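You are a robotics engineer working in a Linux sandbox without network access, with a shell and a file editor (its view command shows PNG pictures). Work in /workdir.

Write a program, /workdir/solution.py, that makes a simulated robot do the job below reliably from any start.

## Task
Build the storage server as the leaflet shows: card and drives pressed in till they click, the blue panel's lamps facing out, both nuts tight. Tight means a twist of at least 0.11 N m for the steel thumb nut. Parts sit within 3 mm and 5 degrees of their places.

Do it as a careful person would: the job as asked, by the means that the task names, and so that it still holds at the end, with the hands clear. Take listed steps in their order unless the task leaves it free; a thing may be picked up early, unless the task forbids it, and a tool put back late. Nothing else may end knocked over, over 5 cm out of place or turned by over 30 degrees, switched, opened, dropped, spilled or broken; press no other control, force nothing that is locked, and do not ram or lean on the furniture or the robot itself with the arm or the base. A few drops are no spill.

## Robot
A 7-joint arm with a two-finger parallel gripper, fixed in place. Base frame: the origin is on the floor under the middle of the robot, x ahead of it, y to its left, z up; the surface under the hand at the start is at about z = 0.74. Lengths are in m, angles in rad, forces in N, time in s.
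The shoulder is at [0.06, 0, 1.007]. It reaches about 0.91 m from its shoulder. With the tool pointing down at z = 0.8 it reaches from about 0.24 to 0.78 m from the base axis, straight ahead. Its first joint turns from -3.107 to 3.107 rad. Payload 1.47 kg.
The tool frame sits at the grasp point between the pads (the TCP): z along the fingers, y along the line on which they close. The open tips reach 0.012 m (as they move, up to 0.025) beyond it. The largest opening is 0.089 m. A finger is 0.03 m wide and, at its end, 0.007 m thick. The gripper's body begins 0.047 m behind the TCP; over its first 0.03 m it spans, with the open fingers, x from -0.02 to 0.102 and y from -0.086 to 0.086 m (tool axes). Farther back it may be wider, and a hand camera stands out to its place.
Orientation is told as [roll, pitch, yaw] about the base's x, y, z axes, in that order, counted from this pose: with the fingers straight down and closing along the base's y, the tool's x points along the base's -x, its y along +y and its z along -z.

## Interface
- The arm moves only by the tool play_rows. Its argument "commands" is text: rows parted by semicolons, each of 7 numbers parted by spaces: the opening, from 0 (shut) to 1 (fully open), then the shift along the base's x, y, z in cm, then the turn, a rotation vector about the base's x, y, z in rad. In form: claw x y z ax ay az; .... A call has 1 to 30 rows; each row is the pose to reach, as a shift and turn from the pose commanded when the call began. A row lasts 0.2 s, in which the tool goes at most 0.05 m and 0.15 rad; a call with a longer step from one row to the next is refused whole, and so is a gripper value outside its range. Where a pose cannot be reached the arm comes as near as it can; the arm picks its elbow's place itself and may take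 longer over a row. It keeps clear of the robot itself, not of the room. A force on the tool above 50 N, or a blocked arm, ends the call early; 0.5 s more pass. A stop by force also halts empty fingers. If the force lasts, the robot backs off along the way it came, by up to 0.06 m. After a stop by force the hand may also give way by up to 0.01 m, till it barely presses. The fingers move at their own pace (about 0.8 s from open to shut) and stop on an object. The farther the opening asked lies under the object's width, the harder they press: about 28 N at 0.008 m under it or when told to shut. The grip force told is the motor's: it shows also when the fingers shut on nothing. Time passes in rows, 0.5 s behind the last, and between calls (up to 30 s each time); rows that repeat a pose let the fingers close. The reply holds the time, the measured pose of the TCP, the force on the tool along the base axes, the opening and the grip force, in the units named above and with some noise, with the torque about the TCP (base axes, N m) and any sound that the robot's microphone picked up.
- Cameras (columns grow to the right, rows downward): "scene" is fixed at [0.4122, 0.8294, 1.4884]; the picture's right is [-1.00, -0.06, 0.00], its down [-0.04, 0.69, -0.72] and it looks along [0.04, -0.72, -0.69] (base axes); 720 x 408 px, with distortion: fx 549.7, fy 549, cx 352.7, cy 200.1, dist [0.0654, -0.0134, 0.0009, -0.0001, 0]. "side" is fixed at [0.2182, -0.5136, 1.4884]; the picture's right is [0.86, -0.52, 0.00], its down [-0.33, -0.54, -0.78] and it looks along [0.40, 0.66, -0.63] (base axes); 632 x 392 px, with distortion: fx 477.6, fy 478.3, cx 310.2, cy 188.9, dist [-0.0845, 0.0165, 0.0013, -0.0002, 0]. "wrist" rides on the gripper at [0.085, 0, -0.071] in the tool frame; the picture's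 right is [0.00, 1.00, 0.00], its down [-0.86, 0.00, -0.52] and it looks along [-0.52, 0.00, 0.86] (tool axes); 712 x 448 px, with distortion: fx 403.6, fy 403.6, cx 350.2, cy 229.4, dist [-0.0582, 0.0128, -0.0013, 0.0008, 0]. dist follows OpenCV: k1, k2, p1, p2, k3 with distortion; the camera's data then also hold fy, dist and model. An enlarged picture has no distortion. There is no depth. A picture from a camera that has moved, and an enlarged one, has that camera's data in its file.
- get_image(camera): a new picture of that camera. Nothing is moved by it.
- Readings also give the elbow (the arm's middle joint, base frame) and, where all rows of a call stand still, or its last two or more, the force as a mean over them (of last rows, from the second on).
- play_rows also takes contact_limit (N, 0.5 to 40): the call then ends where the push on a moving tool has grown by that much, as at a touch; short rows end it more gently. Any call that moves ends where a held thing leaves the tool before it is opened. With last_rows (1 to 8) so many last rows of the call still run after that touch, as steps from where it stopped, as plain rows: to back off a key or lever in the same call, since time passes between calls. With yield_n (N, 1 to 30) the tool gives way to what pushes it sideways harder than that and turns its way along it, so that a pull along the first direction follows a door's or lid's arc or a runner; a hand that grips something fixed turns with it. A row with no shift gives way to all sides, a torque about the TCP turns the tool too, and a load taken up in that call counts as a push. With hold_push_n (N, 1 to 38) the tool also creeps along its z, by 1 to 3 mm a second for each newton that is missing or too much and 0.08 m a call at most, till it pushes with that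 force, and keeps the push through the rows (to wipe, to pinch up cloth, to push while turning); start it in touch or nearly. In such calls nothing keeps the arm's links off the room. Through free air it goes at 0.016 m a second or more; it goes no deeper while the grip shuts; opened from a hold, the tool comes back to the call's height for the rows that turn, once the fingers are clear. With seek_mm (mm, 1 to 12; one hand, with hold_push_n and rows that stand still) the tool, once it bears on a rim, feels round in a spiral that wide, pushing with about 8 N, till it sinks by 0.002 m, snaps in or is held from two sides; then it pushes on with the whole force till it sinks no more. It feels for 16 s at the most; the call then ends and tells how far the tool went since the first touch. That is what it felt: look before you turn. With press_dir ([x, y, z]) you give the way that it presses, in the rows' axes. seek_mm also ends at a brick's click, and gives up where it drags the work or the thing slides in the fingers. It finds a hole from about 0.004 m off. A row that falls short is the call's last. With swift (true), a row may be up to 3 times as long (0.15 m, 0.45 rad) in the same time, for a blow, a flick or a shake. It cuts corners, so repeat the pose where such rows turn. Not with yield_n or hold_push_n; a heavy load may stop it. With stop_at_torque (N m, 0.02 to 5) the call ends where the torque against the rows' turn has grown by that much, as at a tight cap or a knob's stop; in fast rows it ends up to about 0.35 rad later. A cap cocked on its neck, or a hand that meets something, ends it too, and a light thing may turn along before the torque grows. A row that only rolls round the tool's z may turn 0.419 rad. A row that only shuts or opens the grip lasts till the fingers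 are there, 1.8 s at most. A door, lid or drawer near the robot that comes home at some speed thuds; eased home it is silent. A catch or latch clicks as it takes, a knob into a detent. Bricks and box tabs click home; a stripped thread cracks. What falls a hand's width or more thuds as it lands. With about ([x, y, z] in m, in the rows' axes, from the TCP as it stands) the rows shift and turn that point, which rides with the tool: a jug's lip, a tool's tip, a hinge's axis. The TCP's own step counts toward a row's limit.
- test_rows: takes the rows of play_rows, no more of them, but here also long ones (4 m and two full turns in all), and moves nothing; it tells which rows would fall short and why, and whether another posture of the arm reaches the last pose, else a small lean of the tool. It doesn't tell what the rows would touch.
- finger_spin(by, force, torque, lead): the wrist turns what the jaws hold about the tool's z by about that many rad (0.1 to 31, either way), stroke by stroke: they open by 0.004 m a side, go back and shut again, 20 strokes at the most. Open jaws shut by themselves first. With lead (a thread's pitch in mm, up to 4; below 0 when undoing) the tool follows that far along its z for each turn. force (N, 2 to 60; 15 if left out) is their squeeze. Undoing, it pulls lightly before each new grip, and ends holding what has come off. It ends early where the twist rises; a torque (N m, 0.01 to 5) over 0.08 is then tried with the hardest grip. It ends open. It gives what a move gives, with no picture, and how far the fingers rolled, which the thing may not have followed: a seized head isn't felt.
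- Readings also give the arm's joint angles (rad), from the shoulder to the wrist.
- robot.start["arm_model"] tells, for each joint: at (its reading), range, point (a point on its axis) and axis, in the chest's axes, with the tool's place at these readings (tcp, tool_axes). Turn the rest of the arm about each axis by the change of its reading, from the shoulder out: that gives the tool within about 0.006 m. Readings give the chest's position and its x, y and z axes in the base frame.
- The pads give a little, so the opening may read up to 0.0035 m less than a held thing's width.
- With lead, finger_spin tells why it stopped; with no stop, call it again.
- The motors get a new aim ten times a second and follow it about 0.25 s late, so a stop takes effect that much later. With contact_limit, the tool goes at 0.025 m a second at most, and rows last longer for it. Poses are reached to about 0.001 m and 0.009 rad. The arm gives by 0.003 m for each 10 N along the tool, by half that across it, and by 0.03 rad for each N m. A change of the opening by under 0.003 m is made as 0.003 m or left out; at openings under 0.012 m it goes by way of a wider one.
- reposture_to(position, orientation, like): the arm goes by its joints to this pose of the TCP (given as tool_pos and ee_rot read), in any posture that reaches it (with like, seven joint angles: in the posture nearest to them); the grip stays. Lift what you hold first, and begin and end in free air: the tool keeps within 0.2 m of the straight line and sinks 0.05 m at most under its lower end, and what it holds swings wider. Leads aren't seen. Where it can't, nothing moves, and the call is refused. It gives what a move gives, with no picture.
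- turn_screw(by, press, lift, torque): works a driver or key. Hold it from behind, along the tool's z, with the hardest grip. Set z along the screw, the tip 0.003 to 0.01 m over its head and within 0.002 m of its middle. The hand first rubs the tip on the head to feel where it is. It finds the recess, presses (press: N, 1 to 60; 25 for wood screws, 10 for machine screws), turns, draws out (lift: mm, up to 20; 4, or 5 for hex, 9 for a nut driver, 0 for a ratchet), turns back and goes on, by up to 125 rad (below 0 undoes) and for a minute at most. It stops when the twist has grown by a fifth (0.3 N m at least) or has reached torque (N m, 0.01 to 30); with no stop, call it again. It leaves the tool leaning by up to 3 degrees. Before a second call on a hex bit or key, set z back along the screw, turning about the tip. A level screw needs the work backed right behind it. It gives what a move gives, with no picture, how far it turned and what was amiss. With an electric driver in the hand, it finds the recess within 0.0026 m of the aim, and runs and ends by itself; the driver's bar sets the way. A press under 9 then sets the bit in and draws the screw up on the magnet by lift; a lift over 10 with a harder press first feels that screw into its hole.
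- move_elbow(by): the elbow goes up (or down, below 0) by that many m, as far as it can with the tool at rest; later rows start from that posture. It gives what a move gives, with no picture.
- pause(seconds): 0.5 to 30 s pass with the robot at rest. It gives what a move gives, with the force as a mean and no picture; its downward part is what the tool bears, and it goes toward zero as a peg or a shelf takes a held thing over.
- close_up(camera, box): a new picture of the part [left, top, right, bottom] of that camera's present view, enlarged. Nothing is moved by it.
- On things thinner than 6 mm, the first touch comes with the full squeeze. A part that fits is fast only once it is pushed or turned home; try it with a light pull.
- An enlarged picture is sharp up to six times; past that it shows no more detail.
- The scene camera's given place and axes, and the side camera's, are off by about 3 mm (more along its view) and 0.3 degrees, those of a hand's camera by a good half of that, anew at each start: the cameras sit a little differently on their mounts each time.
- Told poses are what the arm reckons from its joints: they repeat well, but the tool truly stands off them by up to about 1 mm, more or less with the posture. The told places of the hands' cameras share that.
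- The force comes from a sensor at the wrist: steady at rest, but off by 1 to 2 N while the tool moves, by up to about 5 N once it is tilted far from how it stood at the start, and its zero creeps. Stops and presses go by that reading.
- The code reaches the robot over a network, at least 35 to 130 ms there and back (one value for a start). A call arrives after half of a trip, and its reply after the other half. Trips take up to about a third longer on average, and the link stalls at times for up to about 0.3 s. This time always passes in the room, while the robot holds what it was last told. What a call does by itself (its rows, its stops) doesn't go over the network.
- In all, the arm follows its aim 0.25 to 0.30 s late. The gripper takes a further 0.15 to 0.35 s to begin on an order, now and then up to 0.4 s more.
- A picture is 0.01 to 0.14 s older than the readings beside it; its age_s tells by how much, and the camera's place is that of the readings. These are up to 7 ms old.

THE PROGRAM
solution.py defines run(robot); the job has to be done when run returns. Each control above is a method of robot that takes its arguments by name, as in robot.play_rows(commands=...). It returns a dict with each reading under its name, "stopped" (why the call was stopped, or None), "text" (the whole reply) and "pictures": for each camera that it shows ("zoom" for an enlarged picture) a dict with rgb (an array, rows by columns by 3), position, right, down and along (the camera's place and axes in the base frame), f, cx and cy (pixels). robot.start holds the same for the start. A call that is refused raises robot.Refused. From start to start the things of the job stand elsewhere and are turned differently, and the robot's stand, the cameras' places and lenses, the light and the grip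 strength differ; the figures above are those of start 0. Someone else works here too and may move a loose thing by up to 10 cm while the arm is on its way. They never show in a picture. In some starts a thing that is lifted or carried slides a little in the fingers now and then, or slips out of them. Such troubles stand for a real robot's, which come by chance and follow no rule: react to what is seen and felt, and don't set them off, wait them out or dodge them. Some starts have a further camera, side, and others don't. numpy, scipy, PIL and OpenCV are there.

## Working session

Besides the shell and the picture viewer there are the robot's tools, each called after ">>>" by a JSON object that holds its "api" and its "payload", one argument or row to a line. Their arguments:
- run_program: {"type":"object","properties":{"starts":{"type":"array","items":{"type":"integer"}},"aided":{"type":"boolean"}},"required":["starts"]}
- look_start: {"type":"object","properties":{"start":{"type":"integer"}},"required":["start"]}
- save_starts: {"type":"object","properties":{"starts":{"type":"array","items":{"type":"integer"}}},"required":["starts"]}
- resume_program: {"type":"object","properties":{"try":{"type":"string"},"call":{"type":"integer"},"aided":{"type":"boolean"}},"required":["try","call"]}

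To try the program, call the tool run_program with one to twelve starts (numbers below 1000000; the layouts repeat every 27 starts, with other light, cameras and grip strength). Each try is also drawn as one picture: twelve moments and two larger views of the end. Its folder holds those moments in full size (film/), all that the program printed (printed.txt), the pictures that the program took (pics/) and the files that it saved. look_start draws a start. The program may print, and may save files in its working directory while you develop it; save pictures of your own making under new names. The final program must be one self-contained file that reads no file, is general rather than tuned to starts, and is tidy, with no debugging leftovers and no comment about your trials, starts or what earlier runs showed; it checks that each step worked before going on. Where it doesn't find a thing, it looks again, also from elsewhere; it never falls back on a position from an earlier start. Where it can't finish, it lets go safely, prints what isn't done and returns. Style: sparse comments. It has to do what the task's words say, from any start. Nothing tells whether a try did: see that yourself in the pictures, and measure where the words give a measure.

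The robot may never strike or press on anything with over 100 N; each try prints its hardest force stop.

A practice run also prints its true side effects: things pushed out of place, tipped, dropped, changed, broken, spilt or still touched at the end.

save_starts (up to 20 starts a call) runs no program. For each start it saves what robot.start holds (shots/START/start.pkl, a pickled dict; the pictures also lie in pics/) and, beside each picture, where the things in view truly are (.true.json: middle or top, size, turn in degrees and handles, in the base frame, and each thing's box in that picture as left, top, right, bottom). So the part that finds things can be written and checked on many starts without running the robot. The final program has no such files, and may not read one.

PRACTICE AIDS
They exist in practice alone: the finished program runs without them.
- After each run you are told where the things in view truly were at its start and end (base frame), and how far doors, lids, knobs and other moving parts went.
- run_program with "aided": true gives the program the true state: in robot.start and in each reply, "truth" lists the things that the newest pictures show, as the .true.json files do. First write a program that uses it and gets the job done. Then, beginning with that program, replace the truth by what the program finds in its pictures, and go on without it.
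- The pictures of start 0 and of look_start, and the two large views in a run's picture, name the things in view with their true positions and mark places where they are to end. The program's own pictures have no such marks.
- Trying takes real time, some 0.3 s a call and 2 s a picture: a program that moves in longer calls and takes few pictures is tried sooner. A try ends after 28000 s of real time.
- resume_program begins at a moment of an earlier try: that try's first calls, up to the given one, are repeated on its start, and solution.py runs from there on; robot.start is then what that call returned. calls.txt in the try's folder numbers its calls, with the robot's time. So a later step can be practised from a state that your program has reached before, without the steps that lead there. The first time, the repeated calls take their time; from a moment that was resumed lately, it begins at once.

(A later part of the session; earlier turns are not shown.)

```bash
cd /workdir/s; cat f_plan.py
```

```text
# ---------------------------------------------------------------- planning

class Slot(NamedTuple):
    """A part's place in the frame. It enters its guides at the height mouth, and the fingertips stay above lowest."""
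    kind: str
    x: float
    y: float
    yaw: float
    seat: float
    mouth: float
    lowest: float = 0.0

    def at(self, z):
        return pose(self.x, self.y, z, self.yaw)

    @property
    def release(self):
        """The height at which the part is let go."""
        return max(self.seat, self.lowest - SHAPES[self.kind].size[2] + GRIPS[self.kind][1])


SLOTS = [Slot('fan', 0, 47.1, 0, FLOOR, 42.4),
         Slot('screen', 0, 66.1, 0, FLOOR, 57.5, lowest=94),
         Slot('card', 0, -60.1, 0, 14.3, 23),
         *[Slot('drive', x, -6, np.pi / 2, 15.8, 52.4) for x in BAYS],
         Slot('comb', 0, -6, 0, 106.5, 115.8, lowest=117.3),
         Slot('front panel', 0, -78, 0, FLOOR, POST_TOP),
         Slot('vented panel', 0, 78, 0, FLOOR, POST_TOP, lowest=110),
         *[Slot('side panel', x, 0, np.pi / 2, FLOOR, POST_TOP, lowest=123) for x in (-60, 60)],
         Slot('lid', 0, 0, np.pi / 2, POST_TOP, STUD_TOP),
         *[Slot('nut', x, y, 0, POST_TOP + 2.7, STUD_TOP) for x, y in STUDS]]

# width between the fingers, and how far below the top the fingertips go
GRIPS = {'fan': (15, 32), 'screen': (3, 24), 'card': (1.6, 12), 'drive': (9.5, 32), 'comb': (22, 10),
         'front panel': (3, 32), 'vented panel': (3, 24), 'side panel': (3, 26), 'lid': (13.6, 21), 'nut': (18, 12)}
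EITHER_WAY = ('comb', 'side panel', 'lid')
HOVER = 15


def upright(kind, depth=None):
    """The tool's two poses, in the part's own axes, for a grip from straight above."""
    width, usual = GRIPS[kind]
    return [pose(0, 0, SHAPES[kind].size[2] - (depth or usual) + fingertip(width), yaw) @ DOWN for yaw in (0, np.pi)]


def slanted(yaw, tilt):
    """A grip on a nut with the tool tilted about the line on which the fingers close."""
    x = 11 * np.clip(tilt / rad(45), -1, 1)
    beyond = (5 - (15 - abs(x)) * np.sin(abs(tilt))) / np.cos(tilt)
    return pose(0, 0, 7, yaw) @ DOWN @ turn([0, -tilt, 0]) @ pose(-x, 0, beyond - fingertip(18))


def backed(T, distance):
    return T @ pose(z=-distance)


def clearance(T, boxes, things):
    """The gap between boxes at T and the things, by separating axes; below 0 they overlap."""
    gap, reach = 50.0, norm(np.abs(boxes).max((0, 1)))
    for t in things:
        Q, other = inv(T) @ t.T, t.shape.boxes
        if norm(Q[:3, 3]) < reach + norm(t.shape.size):
            axes = np.r_[np.eye(3), Q[:3, :3].T, np.cross(np.eye(3)[:, None], Q[:3, :3].T).reshape(9, 3)]
            axes = axes[norm(axes, axis=1) > 0.05]
            axes = (axes / norm(axes, axis=1, keepdims=True)).T
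            apart = np.abs((apply(Q, other.mean(1)) @ axes)[:, None] - boxes.mean(1) @ axes)
            extent = (np.ptp(other, axis=1) @ np.abs(Q[:3, :3].T @ axes))[:, None] + np.ptp(boxes, axis=1) @ np.abs(axes)
            gap = min(gap, (apart - extent / 2).max(2).min())
    return gap


def awkwardness(T, opening, things, way=25):
    """How ill the pose suits the arm: out of reach, at the last joint's stop, or close to things."""
    reach = min(slack(T), slack(backed(T, way)), slack(raised(T, way)))
    hand = hand_boxes(opening)
    gap = clearance(T, hand, things)
    if T[2, 2] > -0.99 and gap > 0:
        for Q in [backed(T, 21)] + [raised(backed(T, 42), z) for z in range(0, 130, 25)]:
            gap = min(gap, clearance(Q, hand, things) - 2)
    return (100 * max(0, 4 - reach) + max(0, 15 - reach) + 300 * max(0, 0.2 - spin_room(T)) + 4 * max(0, 1.2 - spin_room(T))
            + 30 * max(0, 4 - gap) + max(0, 12 - gap))


def nut_grips(nut, things, tilts=(0, 15, 30, 40, 48)):
    """Grips on the nut with their costs, the best first; slanted ones only where needed."""
    options = []
    for tilt in rad(tilts):
        for yaw, side in itertools.product(rad(np.arange(0, 360, 15)), (1, -1) if tilt else (1,)):
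            grip = slanted(yaw, side * tilt)
            options.append((awkwardness(nut.T @ grip, 32, things) + (tilt > 0) * 14 + 5 * tilt, grip))
        options.sort(key=lambda option: option[0])
        if options[0][0] < 20:
            break
    return options


class Floorplan:
    """Which spots of the bench are bare, and which are taken by things that aren't part of the job."""
    CELL = 2.5

    def __init__(self, views, things, centre, bench):
        self.xy = grid(centre, 560, self.CELL)
        votes = looks = 0
        for view in views:
            mask = view.clear.copy()
            for t in things:
                for box in t.shape.boxes:
                    view.blank(mask, t.T, box, 8)
            colour, seen = from_above(view, self.xy, bench, mask)
            votes, looks = votes + bare(colour) * seen, looks + seen
        self.foreign = cv2.morphologyEx((2 * votes < looks).astype(np.uint8), cv2.MORPH_OPEN, np.ones((3, 3))) > 0
        self.unseen = looks == 0
        for t in things:
            self.unseen &= ~self.cover(t, 30)
        # foreign things are taken to rise steeply from their outlines
        self.relief = bench + np.minimum(4 * cv2.distanceTransform(self.foreign.astype(np.uint8), cv2.DIST_L2, 3), 300)

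    def intrusion(self, T, opening):
        """How deep the hand at T may be in foreign things."""
        points = apply(T, np.concatenate([corners(box) for box in hand_boxes(opening, -120)]))
        column, row = np.clip((points[:, :2] - self.xy[0, 0]) / self.CELL, 0, len(self.xy) - 1).astype(int).T
        return max(0, (self.relief[row, column] - points[:, 2]).max())

    def cover(self, thing, margin, shift=(0, 0, 0)):
        """The spots under the thing and, with a shift, all that it slides over."""
        outline = apply(thing.T, corners(np.array([-thing.shape.size, thing.shape.size]), margin))
        cells = (np.r_[outline, outline + shift][:, :2] - self.xy[0, 0]) / self.CELL
        mask = np.zeros(self.foreign.shape, np.uint8)
        return cv2.fillConvexPoly(mask, cv2.convexHull(np.round(cells).astype(np.int32)), 1) > 0

    def shift(self, holder, tips, fixed, loose, keep_off=False):
        """The cheapest slide after which the fingertips reach all tips upright, and the loose things in its way."""
        def reaches(shift):
            return all(slack(pose(*(p + shift + 25 * UP)) @ DOWN) > 9 for p in apply(holder.T, tips))

        if reaches(0):
            return np.zeros(3), []
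        taken, here = self.foreign | keep_off, self.cover(holder, 4)
        for t in fixed:
            taken = taken | self.cover(t, 4)
        options = []
        for angle in bearing(holder.T[:3, 3]) + rad(np.arange(100, 261, 5)):
            way = np.array([np.cos(angle), np.sin(angle), 0])
            length = next((s for s in range(6, 180, 3) if reaches(s * way)), None)
            if length:
                swept = self.cover(holder, 4, length * way) & ~here
                blockers = [t for t in loose if (swept & self.cover(t, 5)).any()]
                cost = length + 40 * len(blockers) + 15 * (swept & taken).sum() + 40 * (length > 45)
                options.append((cost, length * way, blockers))
        if not options:
            raise Trouble('the %s is out of reach' % holder.kind)
        DEBUG('shift', holder.kind, [(round(o[0]), o[1].round(), len(o[2])) for o in sorted(options, key=lambda option: option[0])[:1]])
        return min(options, key=lambda option: option[0])[1:]

    def spots(self, thing, others, keep_off):
        """Free places for the thing, the nearest first."""
        taken = self.foreign | self.unseen | keep_off
        for t in others:
            taken = taken | self.cover(t, 0 if not t.parts and t.kind != 'frame' else 50 if thing.kind == 'nut' else 20)
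        r = norm(self.xy - SHOULDER[:2], axis=2)
        around, found = grid((0, 0), 140, self.CELL), []
        for swing in rad([0] if thing.kind == 'nut' else np.arange(-75, 91, 15)):
            yaw = yaw_of(thing.T) + swing
            outline = (np.abs(around @ pose(yaw=yaw)[:2, :2]) < thing.shape.size[:2] + 16).all(2)
            crowd = cv2.filter2D(taken.astype(np.float32), -1, outline.astype(np.float32), borderType=cv2.BORDER_REPLICATE)
            for p in self.xy[::4, ::4][((crowd < 0.5) & (r > 330) & (r < 660))[::4, ::4]]:
                found.append((norm(p - thing.T[:2, 3]) + 30 * abs(swing), *p, yaw))
        return [pose(x, y, thing.T[2, 3], yaw) for _, x, y, yaw in sorted(found)]
```

```bash
cd /workdir/s; cat g_build.py; cat z_debug.py x_drop.py x_resume.py
```

```text
# ---------------------------------------------------------------- the job

SURVEY = [[(400, -22), (620, -32), (620, 0), (620, 32), (400, 22)],
          [(720, 16), (720, -16), (560, -58), (400, 0), (560, 58)],
          [(500, 90), (500, 125), (500, -90), (500, -125)]]
SURE = {'drive rack': 0.34, 'panel rack': 0.38, 'frame': 0.36, 'lid': 0.4, 'comb': 0.45, 'nut': 0.42}
NUDGES = 1.2 * np.array([(1, 0), (-1, 0), (0, 1), (0, -1), (2, 0), (-2, 0), (1, 1), (-1, -1), (1, -1), (-1, 1), (3, 0), (-3, 0)])
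NEAR = (20, 20, 0.7, 0.003, 0.003, 0.2)


class Builder:
    def __init__(self, robot):
        self.robot, self.arm = robot, Arm(robot)
        self.bench, self.mount = 740.0, np.zeros(6)
        self.roots, self.held, self.grip, self.origins = [], None, None, {}
        self.frame = self.floorplan = None
        scene = robot.start['pictures']['scene']
        eye, along = 1000 * np.array(scene['position']), np.array(scene['along'])
        self.heading = bearing(eye + along * (self.bench - eye[2]) / along[2])

    def things(self, but=None):
        return [t for root in self.roots for t in root.family() if t is not but]

    def loose(self):
        return [t for t in self.roots if t.kind in ('lid', 'comb', 'nut')]

    def holders(self):
        return [t for t in self.roots if t.kind in ('frame', 'drive rack', 'panel rack')]

    # moving

    def move(self, T):
        """False if the hand met something on the way."""
        tip = inv(self.grip)[:3, 3] if self.held else (0, 0, 25)
        arrived = self.arm.travel(T, self.bench + 175, tip)
        self.check_hold()
        if not arrived and norm(self.arm.at[:3, 3] - T[:3, 3]) > 2:
            DEBUG('## move stopped', self.arm.at[:3, 3].round(), T[:3, 3].round())
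            self.arm.line(raised(self.arm.aim, 6))
            return False
        return True

    def straighten(self, always=False):
        """With an empty hand: brings the elbow back up if it has wandered off."""
        arm = self.arm
        if always or abs(arm.reply['joint angles'][2]) > 0.5:
            p = arm.aim[:3, 3]
            p = polar(np.clip(radius(p), 400, 560), bearing(p), max(p[2], self.bench + 290))
            T = pose(*p, bearing(p) + np.clip(tilt_and_spin(arm.aim)[1], 0.6, 2 * np.pi - 0.6)) @ DOWN
            if always:
                arm.line(pose(*(p - arm.aim[:3, 3])) @ arm.aim)
                T = pose(*polar(450, self.heading, p[2]), self.heading + np.pi) @ DOWN
            else:
                self.move(T)
            try:
                arm.unfold(T)
            except self.robot.Refused:
                pass

    def check_hold(self):
        if self.held and self.arm.width < 0.45 * GRIPS[self.held.kind][0]:
            thing, self.held = self.held, None
            thing.T = self.arm.at @ inv(self.grip)
            raise Dropped(thing)

    def touch(self, T, top):
        """Feels with the shut fingertips, from above T, for a surface expected at the height top; returns its height."""
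        arm, tip = self.arm, fingertip(0)
        T = raised(T, top + tip - T[2, 3])
        arm.line(raised(T, max(8, arm.aim[2, 3] - T[2, 3])), contact_limit=8)
        arm.grip(0)
        arm.line(raised(T, -5), step=2.5, contact_limit=3)
        return arm.at[2, 3] - tip

    # looking

    def view(self):
        reply = self.robot.get_image(camera='wrist')
        view = View(reply['pictures']['wrist'], self.arm.width)
        if self.held:
            self.held.T = self.arm.at @ inv(self.grip)
            for box in self.held.shape.boxes:
                view.blank(view.clear, self.held.T, box + [(0, 0, -8), (0, 0, 0)], 1.5)
        view.T = view.told @ twist(self.mount)
        return view

    def overhead(self, r, az, height=490):
        """A view straight down from that place."""
        if not self.held:
            self.arm.opening = 89
        T = turn(0.543 * outward(az)) @ pose(yaw=az + np.pi) @ DOWN
        self.move(pose(*polar(r, az, self.bench + height)) @ T @ pose(*-CAMERA[:3, 3]))
        return self.view()

    def search(self, thing, views, centre, half):
        others = [t for t in self.things() if t not in thing.family()]
        before = thing.T
        if thing.kind == 'nut':
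            found = nut_candidates(views, others, centre, half, self.bench)
            DEBUG('nuts', [(round(float(m), 2), T[:2, 3].round()) for m, T in found[:3]])
            match, thing.T = found[0] if found else (0, before)
        else:
            match = find_oblong(thing, views, others, centre, half, self.bench)
        if match < SURE[thing.kind]:
            thing.T = before
        return match >= SURE[thing.kind]

    def survey(self):
        missing = [make(kind, pose()) for kind in ('drive rack', 'panel rack', 'lid', 'frame', 'comb', 'nut', 'nut')]
        views, centre = [], polar(520, self.heading, self.bench)
        for number, places in enumerate(SURVEY):
            views += [self.overhead(r, self.heading + rad(az)) for r, az in places]
            for thing in list(missing):
                if self.search(thing, views, centre, 600 + 300 * (number == 2)):
                    missing.remove(thing)
                    self.roots.append(thing)
            if not missing or (number and all(t.kind == 'nut' for t in missing)):
                break
        else:
            raise Trouble('the %s is not to be found' % missing[0].kind)
        self.frame = next(t for t in self.roots if t.kind == 'frame')
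        self.floorplan = Floorplan(views, self.things(), self.frame.T[:3, 3] * (0.85, 0.85, 1), self.bench)

    def find_again(self, thing):
        """Looks for a thing that isn't where it was: first from above its old place, then from all round."""
        print('looking for the', thing.kind)
        p, views = thing.T[:3, 3], []
        r, az = np.clip(radius(p), 380, 720), bearing(p)
        rounds = [([(r - 40, az)], p, 260), ([(r, az - 0.17), (r, az + 0.17)], p, 300)]
        rounds += [([(r, self.heading + rad(az)) for r, az in places], polar(520, self.heading, 0), 600) for places in SURVEY[:2]]
        for places, centre, half in rounds:
            views += [self.overhead(*place) for place in places]
            if self.search(thing, views, centre, half):
                DEBUG('found again', thing.kind, (thing.T[:3, 3] - p).round())
                return
        raise Trouble('the %s is not to be found' % thing.kind)

    def level(self, thing, point):
        """Stands the thing flat on the bench, with that point of it staying where it was seen."""
        T = pose(z=self.bench, yaw=yaw_of(thing.T))
        thing.T = pose(*(apply(thing.T, point) - apply(T, point))[:2]) @ T

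    def sight(self, root, point, view=None):
        """Measures from where the hand is how the thing stands; False if it isn't there."""
        view, before = view or self.view(), root.T
        small = root.kind in ('nut', 'comb', 'lid')
        match = fit(view, root, self.things(self.held), 8, 0 if root.kind == 'nut' else 0.06, ON_BENCH if small else NEAR)
        DEBUG('  sight', root.kind, round(match, 2), (root.T[:3, 3] - before[:3, 3]).round(1), (1e3 * rotvec(inv(before) @ root.T)).round())
        if match < 0.22:
            root.T = before
            return False
        self.level(root, point)
        return True

    def calibrate(self):
        """Finds the hand camera's true place and the bench's true height."""
        arm, frame = self.arm, self.frame
        for _ in range(3):
            p = apply(frame.T, (0, 0, 220))
            T = leaned(pose(*p, bearing(p) + np.pi) @ DOWN, p, 12)
            self.move(T)
            if self.sight(frame, (0, 0, 60)):
                break
            self.find_again(frame)
        views = []
        for spin in (-2.1, 0, 2.1):
            try:
                arm.unfold(T @ pose(yaw=spin))
            except self.robot.Refused:
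                self.move(T @ pose(yaw=spin))
            views.append(self.view())
        self.mount = calibrate(views, frame, self.things(), self.mount)
        post = min((apply(frame.T, (x, -y, POST_TOP)) for x, y in STUDS), key=radius)
        T = pose(*post, bearing(post) + np.pi) @ DOWN
        arm.opening = 12
        self.move(raised(T, 45))
        rise = self.touch(T, post[2]) - post[2]
        arm.line(raised(arm.aim, 20))
        DEBUG('bench rise', rise)
        self.bench += rise
        for root in self.roots:
            self.level(root, (0, 0, 0))
        self.mount = calibrate(views, frame, self.things(), self.mount)
        self.level(frame, (0, 0, 60))
        self.origins = {holder: holder.T[:3, 3] for holder in self.holders()}

    # gripping

    def take_hold(self, thing, options, width=None, depth=None):
        """Shuts the fingers on the thing, with the best of the grips that options gives for where it turns out to be."""
        arm, root = self.arm, thing.holder or thing
        width, depth = width or GRIPS[thing.kind][0], depth or GRIPS[thing.kind][1]
        blocked = []

        def cost(option):
            T = thing.T @ option[1]
            again = sum(np.exp(-(norm(rotvec(T @ inv(Q))) / 0.6) ** 2) for Q in blocked)
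            return option[0] + 40 * again + (T[2, 2] > -0.99) * self.floorplan.intrusion(T, width + 14)

        for _ in range(8):
            self.straighten()
            grip = min(options(), key=cost)[1]
            T = thing.T @ grip
            arm.opening = min(89, width + 14)
            above = backed(T, depth + 30) @ (pose(25, 0, -70) if thing.kind == 'lid' and not thing.holder else pose())
            arrived = self.move(leaned(above, above[:3, 3]))
            if not self.sight(root, apply(inv(root.T) @ T, (0, 0, 20))):
                self.find_again(root)
                continue
            if not arrived:
                blocked.append(T)
            if not arrived or norm((thing.T @ grip - T)[:3, 3]) > 6:
                continue
            T = thing.T @ grip
            arm.line(backed(T, depth + 3))
            there = arm.line(backed(T, 2), step=5, contact_limit=6)
            if there:
                arm.settle(T)
                arm.grip(0)
                DEBUG(' grip', thing.kind, round(arm.width, 1), arm.reply['grasp_force'], (inv(T) @ arm.at)[:3, 3].round(1), (1e3 * rotvec(inv(T) @ arm.at)).round(), arm.force, 'slack', round(slack(T)), np.round(arm.reply['joint angles'], 2)[[2, 6]])
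                if -min(3.6, 0.55 * width) < arm.width - width < 2.5:
                    error = inv(T) @ arm.at
                    return grip @ twist([error[0, 3], 0, error[2, 3], 0, rotvec(error)[1], 0])
                arm.grip(min(89, width + 14))
            print('missed the', thing.kind)
            blocked.append(T)
            arm.line(backed(arm.aim, depth + 5))
        raise Trouble('the %s cannot be gripped' % thing.kind)

    def rated(self, thing, grips, opening):
        return [(awkwardness(thing.T @ grip, opening, self.things(thing)), grip) for grip in grips]

    def pick(self, thing, options):
        self.grip = self.take_hold(thing, options)
        if thing.holder:
            thing.attach(None, thing.T)
        else:
            self.roots.remove(thing)
        self.held = thing
        self.arm.line(raised(self.arm.aim, 22), step=8)
        self.check_hold()

    def let_go(self, kind):
        arm, (width, depth) = self.arm, GRIPS[kind]
        self.held = None
        arm.grip(max(width + (4 if kind == 'drive' else 5.5), 12.5))
        arm.line(backed(arm.aim, depth + 4), step=12)

    def park(self, thing, keep_off):
        """Sets a loose thing down on a free spot, where it is easy to take from above."""
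        arm, others = self.arm, self.things(thing)
        opening = GRIPS[thing.kind][0] + 14
        spots = self.floorplan.spots(thing, [t for t in self.roots if t is not thing], keep_off)
        if not spots:
            raise Trouble('there is no room for the %s' % thing.kind)
        self.pick(thing, lambda: nut_grips(thing, others) if thing.kind == 'nut' else self.rated(thing, upright(thing.kind), opening))
        options = []
        for rank, spot in enumerate(spots[:400:5]):
            for yaw in rad(np.arange(0, 360, 45 if thing.kind == 'nut' else 180)):
                T = spot @ pose(yaw=yaw)
                options.append((awkwardness(T @ self.grip, opening, others) + rank / 10, T))
            if min(cost for cost, _ in options) < 4 + rank / 10:
                break
        spot = min(options, key=lambda option: option[0])[1]
        DEBUG('park', thing.kind, spot[:2, 3].round())
        self.move(raised(spot @ self.grip, 25))
        arm.line(raised(spot @ self.grip, -3), step=4, contact_limit=3)
        self.check_hold()
        self.let_go(thing.kind)
        thing.T = spot
        self.roots.append(thing)

    # sliding the holders into reach

    def fingertips(self, holder):
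        """The highest points, in the holder's axes, at which the fingertips will have to stand upright."""
        if holder is not self.frame:
            return [apply(t.local, (0, 0, t.shape.size[2] + 3)) for t in holder.parts]
        return [apply(s.at(s.mouth + HOVER), (0, 0, SHAPES[s.kind].size[2] - GRIPS[s.kind][1]))
                for s in SLOTS[len(holder.parts):]]

    def plan_shifts(self):
        """For each holder: its slide, the loose things in the way, and the spots that it slides over."""
        plans, keep_off = {}, False
        for holder in sorted(self.holders(), key=lambda t: t is self.frame):
            tips = self.fingertips(holder)
            if tips:
                fixed = [t for t in self.holders() if t is not holder]
                shift, blockers = self.floorplan.shift(holder, tips, fixed, self.loose(), keep_off)
                plans[holder] = shift, blockers, self.floorplan.cover(holder, 4, shift)
                keep_off = keep_off | plans[holder][2]
        return plans, keep_off

    def in_reach(self, holder, margin=4):
        return all(slack(pose(*(p + 25 * UP)) @ DOWN) > margin for p in apply(holder.T, np.reshape(self.fingertips(holder), (-1, 3))))

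    def bring_into_reach(self, holder):
        for _ in range(8):
            if self.in_reach(holder):
                return
            p = holder.T[:3, 3]
            view = self.overhead(radius(p) - 130, bearing(p), 430)
            for thing in self.loose():
                if view.shows(view.project(thing.T[:3, 3])) and norm(thing.T[:2, 3] - p[:2]) < 260:
                    if not self.sight(thing, (0, 0, 0), view):
                        self.find_again(thing)
            plans, keep_off = self.plan_shifts()
            shift, blockers, _ = plans[holder]
            for thing in blockers:
                self.park(thing, keep_off)
            self.slide(holder, holder.T[:3, 3] + shift)
        raise Trouble('the %s stays out of reach' % holder.kind)

    def slide(self, holder, goal):
        """Slides a holder over the bench, by its drive bays, its lid's handle or the nearest part in it."""
        arm = self.arm
        if holder.parts:
< truncated lines 319-343 >
...     if 44 < norm(away) < 190:
            self.slide(holder, self.origins[holder] + away * 40 / norm(away))

    # fitting the parts

    def next_part(self, slot):
        stock = [t for t in self.things() if t.kind == slot.kind and t.holder is not self.frame]
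        if not stock:
            stock = [Thing(slot.kind, self.frame.T)]
            self.find_again(stock[0])
            self.roots.append(stock[0])
        return (max if slot.kind == 'side panel' else min)(stock, key=lambda t: radius(t.T[:3, 3]))

    def fetch(self, part, slot):
        """Picks the part up; afterwards its own axes are those of the slot."""
        if part.kind == 'nut':
            for _ in range(3):
                if abs(nut_grips(part, self.things(part))[0][1][2, 2]) > 0.999:
                    break
                self.park(part, False)
            self.pick(part, lambda: nut_grips(part, self.things(part), (0,)))
            there = self.frame.T @ slot.at(slot.mouth)
            self.grip = pose(yaw=bearing(there[:3, 3]) + np.pi - yaw_of(there @ self.grip)) @ self.grip
            return
        width, flips = GRIPS[part.kind][0], [pose(), pose(yaw=np.pi)][:1 + (part.kind in EITHER_WAY)]

        def placing(grip):
            return awkwardness(self.frame.T @ slot.at(slot.release) @ grip, width + 6, self.things(part))

        self.pick(part, lambda: [(cost + min(placing(flip @ grip) for flip in flips), grip)
                                 for cost, grip in self.rated(part, upright(part.kind), width + 14)])
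        self.grip = min((flip @ self.grip for flip in flips), key=placing)

    def free_nuts(self):
        """Moves nuts that the finished server would hem in."""
        server = [Thing(slot.kind, self.frame.T @ slot.at(slot.seat)) for slot in SLOTS[8:13]] + self.holders()
        for nut in [t for t in self.roots if t.kind == 'nut']:
            now, later = nut_grips(nut, self.things(nut))[0][0], nut_grips(nut, server)[0][0]
            DEBUG('nut', nut.T[:2, 3].round(), 'now', round(now), 'later', round(later))
            if later > max(20, now + 3):
                self.park(nut, self.plan_shifts()[1])

    def sight_frame(self, slot):
        before = self.frame.T
        found = self.sight(self.frame, (slot.x, slot.y, slot.mouth))
        # the lid, which has some play, hides most of the frame
        if slot.kind == 'nut' and norm((self.frame.T - before)[:3] @ (slot.x, slot.y, 0, 1)) < 2.5:
            self.frame.T = before
        return found

    def hover(self, slot):
        """Brings the held part over its slot, and measures the frame from there."""
        arm, frame, low = self.arm, self.frame, slot.mouth + HOVER
        for _ in range(4):
            T = frame.T @ slot.at(max(low, 155 if low < 120 else 139)) @ self.grip
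            self.move(leaned(T, apply(T, inv(self.grip)[:3, 3]), 3))
            if slot.kind != 'lid' and not self.sight_frame(slot):
                self.find_again(frame)
                continue
            if low < 120:
                arm.line(frame.T @ slot.at(self.height()) @ self.grip)
                if not arm.line(frame.T @ slot.at(low) @ self.grip, step=5, rest=1, contact_limit=5):
                    arm.line(raised(arm.aim, 8), rest=1)
                self.check_hold()
                self.sight_frame(slot)
            return
        raise Trouble('the frame cannot be made out')

    def height(self):
        """Of the held part's underside, if it hasn't slid in the fingers."""
        return (self.arm.at @ inv(self.grip))[2, 3] - self.bench

    def enter(self, slot, T):
        """Eases the held part down through its mouth; where it sticks, returns the wrench on the tool."""
        arm, zero, start = self.arm, self.arm.wrench, self.height()
        for _ in range(10):
            through = arm.line(raised(T, max(slot.mouth - 5, slot.release) - start), step=1, contact_limit=3)
            if through or self.height() < slot.mouth - 2.4:
                return None
            self.check_hold()
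            arm.line(raised(arm.aim, -1.5), rest=2)
            if arm.wrench[2] - zero[2] > 2.5:
                break
        return arm.wrench - zero

    def remedy(self, slot, wrench):
        """The shift of the held part that the felt contact calls for."""
        axes = (self.arm.at @ inv(self.grip))[:3, :3]
        force = wrench[:3] @ axes
        moment = wrench[3:] @ axes + np.cross(self.grip[:3, 3], force)
        end = -moment[1] / max(force[2], 1) / SHAPES[slot.kind].size[0]
        DEBUG('   felt', round(self.height(), 1), force.round(1), 'end', round(end, 2), 'cam side', np.sign(self.grip[0, 0]))
        if norm(force[:2]) > 0.3 * force[2]:
            return 0.8 * force[:2] / norm(force[:2])
        return np.array([-1.1 * np.sign(end) * (abs(end) > 0.5 and slot.kind not in ('comb', 'lid')), 0])

    def lower(self, slot, nudge):
        """Lowers the held part into its slot; where it sticks at the mouth, returns the shift that may help."""
        arm, start = self.arm, self.height()
        T = self.frame.T @ slot.at(start) @ pose(*nudge) @ self.grip
        T = arm.settle(T, inv(self.grip)[:3, 3]) @ T
        DEBUG('  settled', np.round(nudge, 1), (arm.at - T)[:3, 3].round(1), (1e3 * rotvec(arm.at @ inv(T))).round(), np.round(arm.reply['joint angles'], 2)[[2, 6]], round(slack(arm.at)))
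        wrench = self.enter(slot, T)
        if slot.kind == 'card' and (arm.press(22) or self.height() < slot.seat + 1.5):
            return None
        if wrench is not None:
            return None if slot.kind == 'nut' and self.feel_for_stud() else self.remedy(slot, wrench)
        for _ in range(5):
            before = self.height()
            end = raised(T, slot.release - 3 * (slot.release == slot.seat) - start)
            if arm.line(end, step=2.5, contact_limit=5) or self.height() > before - 1.2:
                break
        self.check_hold()
        DEBUG('  lowered', slot.kind, round(self.height(), 1), 'release', slot.release)
        return None

    def feel_for_stud(self):
        arm = self.arm
        arm.play([arm.aim] * 3, hold_push_n=8, seek_mm=3)
        found = 'it sank' in arm.text
        self.check_hold()
        arm.relax()
        DEBUG('  sought', found, round(self.height(), 1))
        return found

    def insert(self, slot):
        arm, tries, nudge, pattern = self.arm, [], np.zeros(2), itertools.cycle(NUDGES)
        for attempt in range(18):
            remedy = self.lower(slot, nudge)
            if remedy is None:
                return
            print('the', slot.kind, 'sticks; trying again')
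            tries.append((arm.at[2, 3], nudge))
            # a part that meets the mouth early has slid down in the fingers
            self.grip = raised(self.grip, max(0, self.height() - slot.mouth))
            arm.line(raised(arm.aim, 13), step=7, rest=1)
            if attempt % 4 == 2 and slot.kind != 'lid':
                self.sight_frame(slot)
            deepest, there = min(tries, key=lambda entry: entry[0])
            if deepest < tries[-1][0] - 3:
                nudge, tries = there, []
            else:
                nudge = nudge + remedy if remedy.any() and attempt < 5 else next(pattern)
        raise Trouble('the %s does not go into its place' % slot.kind)

    def seat(self, slot):
        """Lets go of the part, feels how high it stands and presses it home."""
        arm, grip = self.arm, self.grip
        self.let_go(slot.kind)
        top = self.bench + slot.seat + SHAPES[slot.kind].size[2]
        T = self.frame.T @ slot.at(slot.seat) @ pose(y=4 * (slot.kind == 'card')) @ grip
        proud = self.touch(T, top) - top
        DEBUG('  proud', round(proud, 1))
        if slot.kind == 'drive':
            clicked = arm.press(38)
            proud = arm.at[2, 3] - fingertip(0) - top
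            DEBUG('  proud', round(proud, 1), clicked)
            proud = 0 if clicked else max(proud, 2)
        elif proud > 1.2:
            arm.press(14)
            proud = arm.at[2, 3] - fingertip(0) - top
            DEBUG('  proud', round(proud, 1))
        arm.line(raised(arm.aim, 15))
        return abs(proud) < 1.8

    def tighten(self, slot):
        arm, start = self.arm, self.arm.at[2, 3]
        self.held, tight = None, False
        for _ in range(7):
            arm.read(self.robot.finger_spin(by=25, lead=0.8, torque=0.18))
            DEBUG('  spin', round(start - arm.at[2, 3], 1), arm.text.split('\n')[-3:])
            tight = 'rose to the torque' in arm.text
            if tight or 'hold nothing' in arm.text:
                break
        arm.aim, arm.opening = arm.at, max(arm.width, 26)
        arm.line(raised(arm.aim, 20), step=10)
        top = self.bench + slot.seat + SHAPES['nut'].size[2]
        proud = self.touch(arm.aim, top) - top
        DEBUG('  proud', round(proud, 1))
        arm.line(raised(arm.aim, 20))
        return tight and abs(proud) < 1.8

    def install(self, slot):
        part = self.next_part(slot)
        if part.holder:
            if part.kind == 'card' or len(part.holder.parts) == 1:
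                self.slide_back(part.holder)
            self.bring_into_reach(part.holder)
        self.fetch(part, slot)
        self.hover(slot)
        self.insert(slot)
        seated = self.tighten(slot) if slot.kind == 'nut' else self.seat(slot)
        part.attach(self.frame, slot.at(slot.seat))
        if not seated:
            raise Trouble('the %s is not fully home' % slot.kind)

    def build(self):
        self.straighten(always=True)
        self.survey()
        self.calibrate()
        self.bring_into_reach(self.frame)
        self.free_nuts()
        self.fit_all()

    def fit_all(self):
        for slot in SLOTS[len(self.frame.parts):]:
            DEBUG_SAVE(self, slot)
            self.install(slot)
        self.slide_back(self.frame)

    def withdraw(self):
        arm = self.arm
        if self.held:
            arm.line(raised(arm.aim, -200), step=5, contact_limit=4)
            self.let_go(self.held.kind)
        p = polar(450, bearing(arm.aim[:3, 3]), self.bench + 330)
        self.move(pose(*p, bearing(p) + np.pi) @ DOWN)


def run(robot):
    builder = Builder(robot)
    try:
        builder.build()
        print('the server is built')
    except (Trouble, robot.Refused) as trouble:
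        done = len(builder.frame.parts) if builder.frame else 0
        print('stopped:', trouble, '- not done:', ', '.join(slot.kind for slot in SLOTS[done:]) or 'the last step')
    builder.withdraw()
    DEBUG_END(builder)

def DEBUG(*a):
    with open('debug.txt','a') as f: print(*a,file=f)
_print=print
def print(*a,**k):
    _print(*a,**k)
    if 'file' not in k: DEBUG('##',*a)
def DEBUG_TEXT(arm):
    L=[l[:140] for l in arm.text.split('\n') if l.split(':')[0] not in ('mean force','clock','tool_pos','ee_rot','force','moment','width','grasp_force','joint angles','elbow','chest position','chest axes',"joints allow a turn about the tool's z of") and 'changed by as much' not in l and l.strip()]
    if L: DEBUG('   !!',arm.reply['clock'],L,arm.at[:3,3].round(),'w',arm.width)
def DEBUG_END(b):
    print('END',len(b.frame.parts) if b.frame else 0,b.arm.reply['clock'])

def DEBUG_SAVE(b,slot):
    import pickle
    DEBUG('==',slot.kind,b.arm.reply['clock'])
    pack=lambda t:(t.kind,t.local,[pack(p) for p in t.parts],b.origins.get(t))
    pickle.dump(dict(roots=[pack(t) for t in b.roots],plan={k:(np.packbits(v),v.shape) if v.dtype==bool else v[0,0] if v.ndim==3 else v.astype(np.int16) for k,v in b.floorplan.__dict__.items()},bench=b.bench,mount=b.mount,heading=b.heading,aim=b.arm.aim,opening=b.arm.opening,clock=b.arm.reply['clock']),open('state%02d.pkl'%len(b.frame.parts),'wb'))

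def DEBUG_WRENCH(b,nudge):
    w=np.r_[b.arm.force,1000*np.array(b.arm.reply['moment'])]
    if nudge is None: b.w0=w; return
    P=b.arm.at@inv(b.grip); R=P[:3,:3]; F=R.T@(w-b.w0)[:3]; M=R.T@(w-b.w0)[3:]+np.cross(b.grip[:3,3],F)
    if F[2]>2: DEBUG('   stop',round(b.height(),1),'nudge',nudge,'F',F.round(1),'at',(np.array([-M[1],M[0]])/F[2]).round(),'cam side',np.sign(b.grip[0,0]))

import pickle
def drop_on_way(b,goal,rng):
    arm=b.arm; paths=[]; play=arm.play
    arm.play=lambda path,**k:(paths.extend(path),True)[1]
    arm.travel(goal,b.bench+175,inv(b.grip)[:3,3]); arm.play=play
    n=int(rng.integers(2,len(paths)-1)); part=(paths+[paths[-1]]*3)[:n+2]; w=GRIPS[b.held.kind][0]
    rows=[((0 if i<n-1 else (w+12)/89),*(T[:3,3]-arm.aim[:3,3])/10,*rotvec(T@inv(arm.aim))) for i,T in enumerate(part)]
    arm.read(b.robot.play_rows(commands=';'.join(' '.join('%.5f'%v for v in r) for r in rows[:30]))); arm.aim=part[:30][-1]
    arm.grip(w+12); arm.grip(0); DEBUG('dropped',b.held.kind,'row',n,'of',len(paths))
    b.check_hold()
def build(b):
    b.straighten(always=True); b.survey(); b.calibrate(); b.bring_into_reach(b.frame)
    rng=np.random.default_rng(int(abs(b.frame.T[0,3]*1000))); out=[]
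    pack=lambda t:(t.kind,t.local,[pack(p) for p in t.parts],None)
    for i in sorted([*rng.choice([0,1,2],2,replace=False),*rng.choice([3,4,5,6],2,replace=False),8,9,10,7,12]):
        slot=SLOTS[i]
        try:
            part=b.next_part(slot)
            if part.holder: b.bring_into_reach(part.holder)
            b.fetch(part,slot)
            drop_on_way(b,b.frame.T@slot.at(max(slot.mouth+15,155))@b.grip,rng)
        except Dropped as d:
            p=d.thing.T[:3,3]; r=min(radius(p),650); az=bearing(p)
            views=[b.overhead(r+dr,az+dt/r,400) for dr,dt in ((0,0),(70,110),(70,-110),(-110,-90),(-110,90))]
            tr=b.robot.get_image(camera='scene')
            out.append(dict(kind=slot.kind,T=d.thing.T,roots=[pack(t) for t in b.roots],bench=b.bench,mount=b.mount,views=[dict(rgb=cv2.imencode('.png',v.rgb)[1],f=v.f,centre=v.centre,T=v.T,told=v.told,clear=np.packbits(v.clear)) for v in views],truth=tr.get('truth'),scene=cv2.imencode('.png',tr['pictures']['scene']['rgb'])[1]))
            pickle.dump(out,open('drops.pkl','wb'))
        except Trouble as t: print(t)
Builder.build=build


def restore(b):
    import pickle,glob
    run=open('/workdir/s/resume.txt').read().strip()
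    S=min((pickle.load(open(f,'rb')) for f in glob.glob('/workdir/runs/%s/state*.pkl'%run)),key=lambda s:abs(s['clock']-b.arm.reply['clock']))
    def unpack(p,holder=None):
        t=Thing(p[0],p[1],holder)
        for q in p[2]: unpack(q,t)
        if p[3] is not None: b.origins[t]=p[3]
        return t
    b.roots=[unpack(p) for p in S['roots']]; b.frame=next(t for t in b.roots if t.kind=='frame')
    b.bench,b.mount,b.heading,b.arm.aim,b.arm.opening=(S[k] for k in ('bench','mount','heading','aim','opening'))
    b.floorplan=Floorplan.__new__(Floorplan)
    for k,v in S['plan'].items(): setattr(b.floorplan,k,grid(v+560,560,2.5) if k=='xy' else v if k=='relief' else np.unpackbits(v[0])[:np.prod(v[1])].reshape(v[1])>0)
    print('resumed',S['clock'],b.arm.reply['clock'])
def build(b):
    restore(b); b.fit_all()
Builder.build=build
```

```bash
cd /workdir/s; sed -n 315,347p g_build.py; cat t7.py dr.py t10.py ed.py at.py; ls ../runs | tail -20; ls ../w 2>/dev/null | tail -5; ls w 2>/dev/null | tail; python3 mk.py
```

```text
    def slide(self, holder, goal):
        """Slides a holder over the bench, by its drive bays, its lid's handle or the nearest part in it."""
        arm = self.arm
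        if holder.parts:
            handles = [t for t in holder.parts if t.kind in ('drive', 'lid') or 'panel' in t.kind]
            if holder is self.frame:
                handles = [t for t in handles if t.kind == 'lid'] or handles
            if not handles:
                raise Trouble('the %s cannot be slid' % holder.kind)
            handle = min(handles, key=lambda t: radius(t.T[:3, 3]))
            width, depth = GRIPS[handle.kind][0], 20 if handle.kind == 'lid' else 28
            grips = upright(handle.kind, depth)
        else:
            handle, width, depth = holder, 76.9, 21
            grips = [pose(0, -6, 52.4 - depth + fingertip(width), yaw) @ DOWN for yaw in (0, np.pi)]
        self.take_hold(handle, lambda: self.rated(handle, grips, width + 12), width, depth)
        start, shift = arm.at, (goal - holder.T[:3, 3]) * (1, 1, 0)
        if norm(shift) < 190:
            arm.line(pose(*shift * (1 + (4 if holder is self.frame else 1) / norm(shift))) @ arm.aim, step=4, contact_limit=28 if holder is self.frame else 12)
            DEBUG('slid', holder.kind, shift.round(), (arm.at - start)[:3, 3].round(1), arm.force)
            arm.relax()
        holder.T = pose(*(arm.at - start)[:2, 3]) @ holder.T
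        arm.grip(min(89, width + 12))
        arm.line(raised(arm.aim, depth + 4), step=12)

    def slide_back(self, holder):
        """Leaves a holder that was pulled far near its old place again."""
        away = (holder.T[:3, 3] - self.origins[holder]) * (1, 1, 0)
        if 44 < norm(away) < 190:
            self.slide(holder, self.origins[holder] + away * 40 / norm(away))

    # fitting the parts

import off,cv2,numpy as np,sys,re,pickle,glob
g=off.lib('a_geom','c_shapes','d_vision','e_search','e2_fallen','f_plan'); globals().update(g)
np.set_printoptions(precision=2,suppress=True,linewidth=200)
def unpack(p,holder=None):
    t=Thing(p[0],p[1],holder)
    for q in p[2]: unpack(q,t)
    return t
def state(run,n): 
    S=pickle.load(open('/workdir/runs/%s/state%02d.pkl'%(run,n),'rb')); return S,{p[0]:unpack(p) for p in S['roots']}
def pics_of(run,n):
    calls=[l.split() for l in open(f'/workdir/runs/{run}/calls.txt') if 'get_image' in l]
    F=off.files(run); t0=state(run,n)[0]['clock']; t1=state(run,n+1)[0]['clock'] if glob.glob('/workdir/runs/%s/state%02d.pkl'%(run,n+1)) else 1e9
    return [f for f,c in zip(F,calls) if t0<float(c[1])<t1]
exec(open('t7.py').read())
def cases(pat='028_*'):
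    for f in sorted(glob.glob('/workdir/runs/%s/drops.pkl'%pat)):
        for i,c in enumerate(pickle.load(open(f,'rb'))):
            c['name']='%s.%d'%(f.split('/')[-2][9:],i); V=[]
            for d in c['views']:
                v=View.__new__(View); v.__dict__.update(d); v.rgb=cv2.imdecode(d['rgb'],1); v.clear=np.unpackbits(d['clear']).reshape(v.rgb.shape[:2]); v.colours=None
                v.tone=cv2.GaussianBlur(np.sqrt(v.rgb.astype(np.float32)+4)*16,(0,0),0.6); V.append(v)
            c['views']=V; c['things']=[t for p in c['roots'] for t in unpack(p).family()]; yield c
exec(open('dr.py').read())
import time
ims=[];L=[]; res={}
part=int(sys.argv[1])
for n,c in enumerate(cases()):
    if n%2!=part: continue
    t0=time.time(); V=c['views']; lines=stray_lines(V,c['things'],c['T'][:3,3],240,c['bench']); t1=time.time()
    t=Thing(c['kind'],c['T']); box=t.shape.boxes[0] if c['kind']!='comb' else np.array([(-50,-11,0),(50,11,15.)])
    near=[o for o in c['things'] if norm(o.T[:2,3]-c['T'][:2,3])<350]
    G=box_guesses(lines,box[1]-box[0],16) if len(lines) else []; t2=time.time(); out=[]
    for T in G:
        t.T=T@pose(*-box.mean(0))
        if clearance(t.T,box[None],near)<-6: continue
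        out.append((fit_freely(V,t,near),t.T))
    out.sort(key=lambda e:-e[0]); v=V[0]
    im=cv2.resize(v.rgb[:,:,::-1],None,fx=1.3,fy=1.3)
    for l in lines: cv2.line(im,*[tuple(((v.project(p)+.5)*1.3-.5).astype(int)) for p in l],(0,255,255),1)
    e=None
    if out:
        t.T=out[0][1]; off.overlay(g,v,[t],near,1.3,im); res[c['name']]=t.T
        tr=[x for x in c['truth'] if c['kind'] in x['name'] and 'comb' not in x['name'].replace(c['kind'],'')]
        e=min([norm(apply(t.T,(0,0,t.shape.size[2]/2))-1000*np.array(x['centre'])) for x in tr]+[999])
    print(c['name'],c['kind'],len(lines),[round(o[0],2) for o in out[:4]],'err',e and round(e,1),'t %.1f %.1f %.1f'%(t1-t0,t2-t1,time.time()-t2),flush=True)
    cv2.putText(im,c['name']+' '+c['kind'],(200,20),0,.7,(0,0,255),2); cv2.imwrite('/workdir/w/f_%02d.png'%n,im[:,180:760])
pickle.dump(res,open('res%d.pkl'%part,'wb'))
def sub(f,a,b):
    s=open(f).read(); assert s.count(a)==1,(f,s.count(a),a); open(f,'w').write(s.replace(a,b))
def cut(f,a,b,new):
    s=open(f).read(); i=s.index(a); j=s.index(b,i) if b else len(s); open(f,'w').write(s[:i]+new+s[j:])
A,B,C,D,E,P,G=[n+'.py' for n in ('a_geom','b_arm','c_shapes','d_vision','e_search','f_plan','g_build')]
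import sys,pickle
run,n=sys.argv[1],int(sys.argv[2]); open('/workdir/s/resume.txt','w').write(run)
c=pickle.load(open('/workdir/runs/%s/state%02d.pkl'%(run,n),'rb'))['clock']
print(run,'call',min((abs(float(l.split()[1])-c),int(l.split()[0])) for l in open('/workdir/runs/%s/calls.txt'%run) if l[0].isdigit()))
024_start110
024_start111
024_start118
024_start120
024_start122
024_start128
025_start128
026_start110
027_start137
027_start142
027_start145
027_start146
027_start149
027_start150
027_start156
027_start161
028_start13
028_start18
028_start4
028_start6
mont.py
plan.py
rpar.pkl
spar.pkl
vt.py
1457 lines
```

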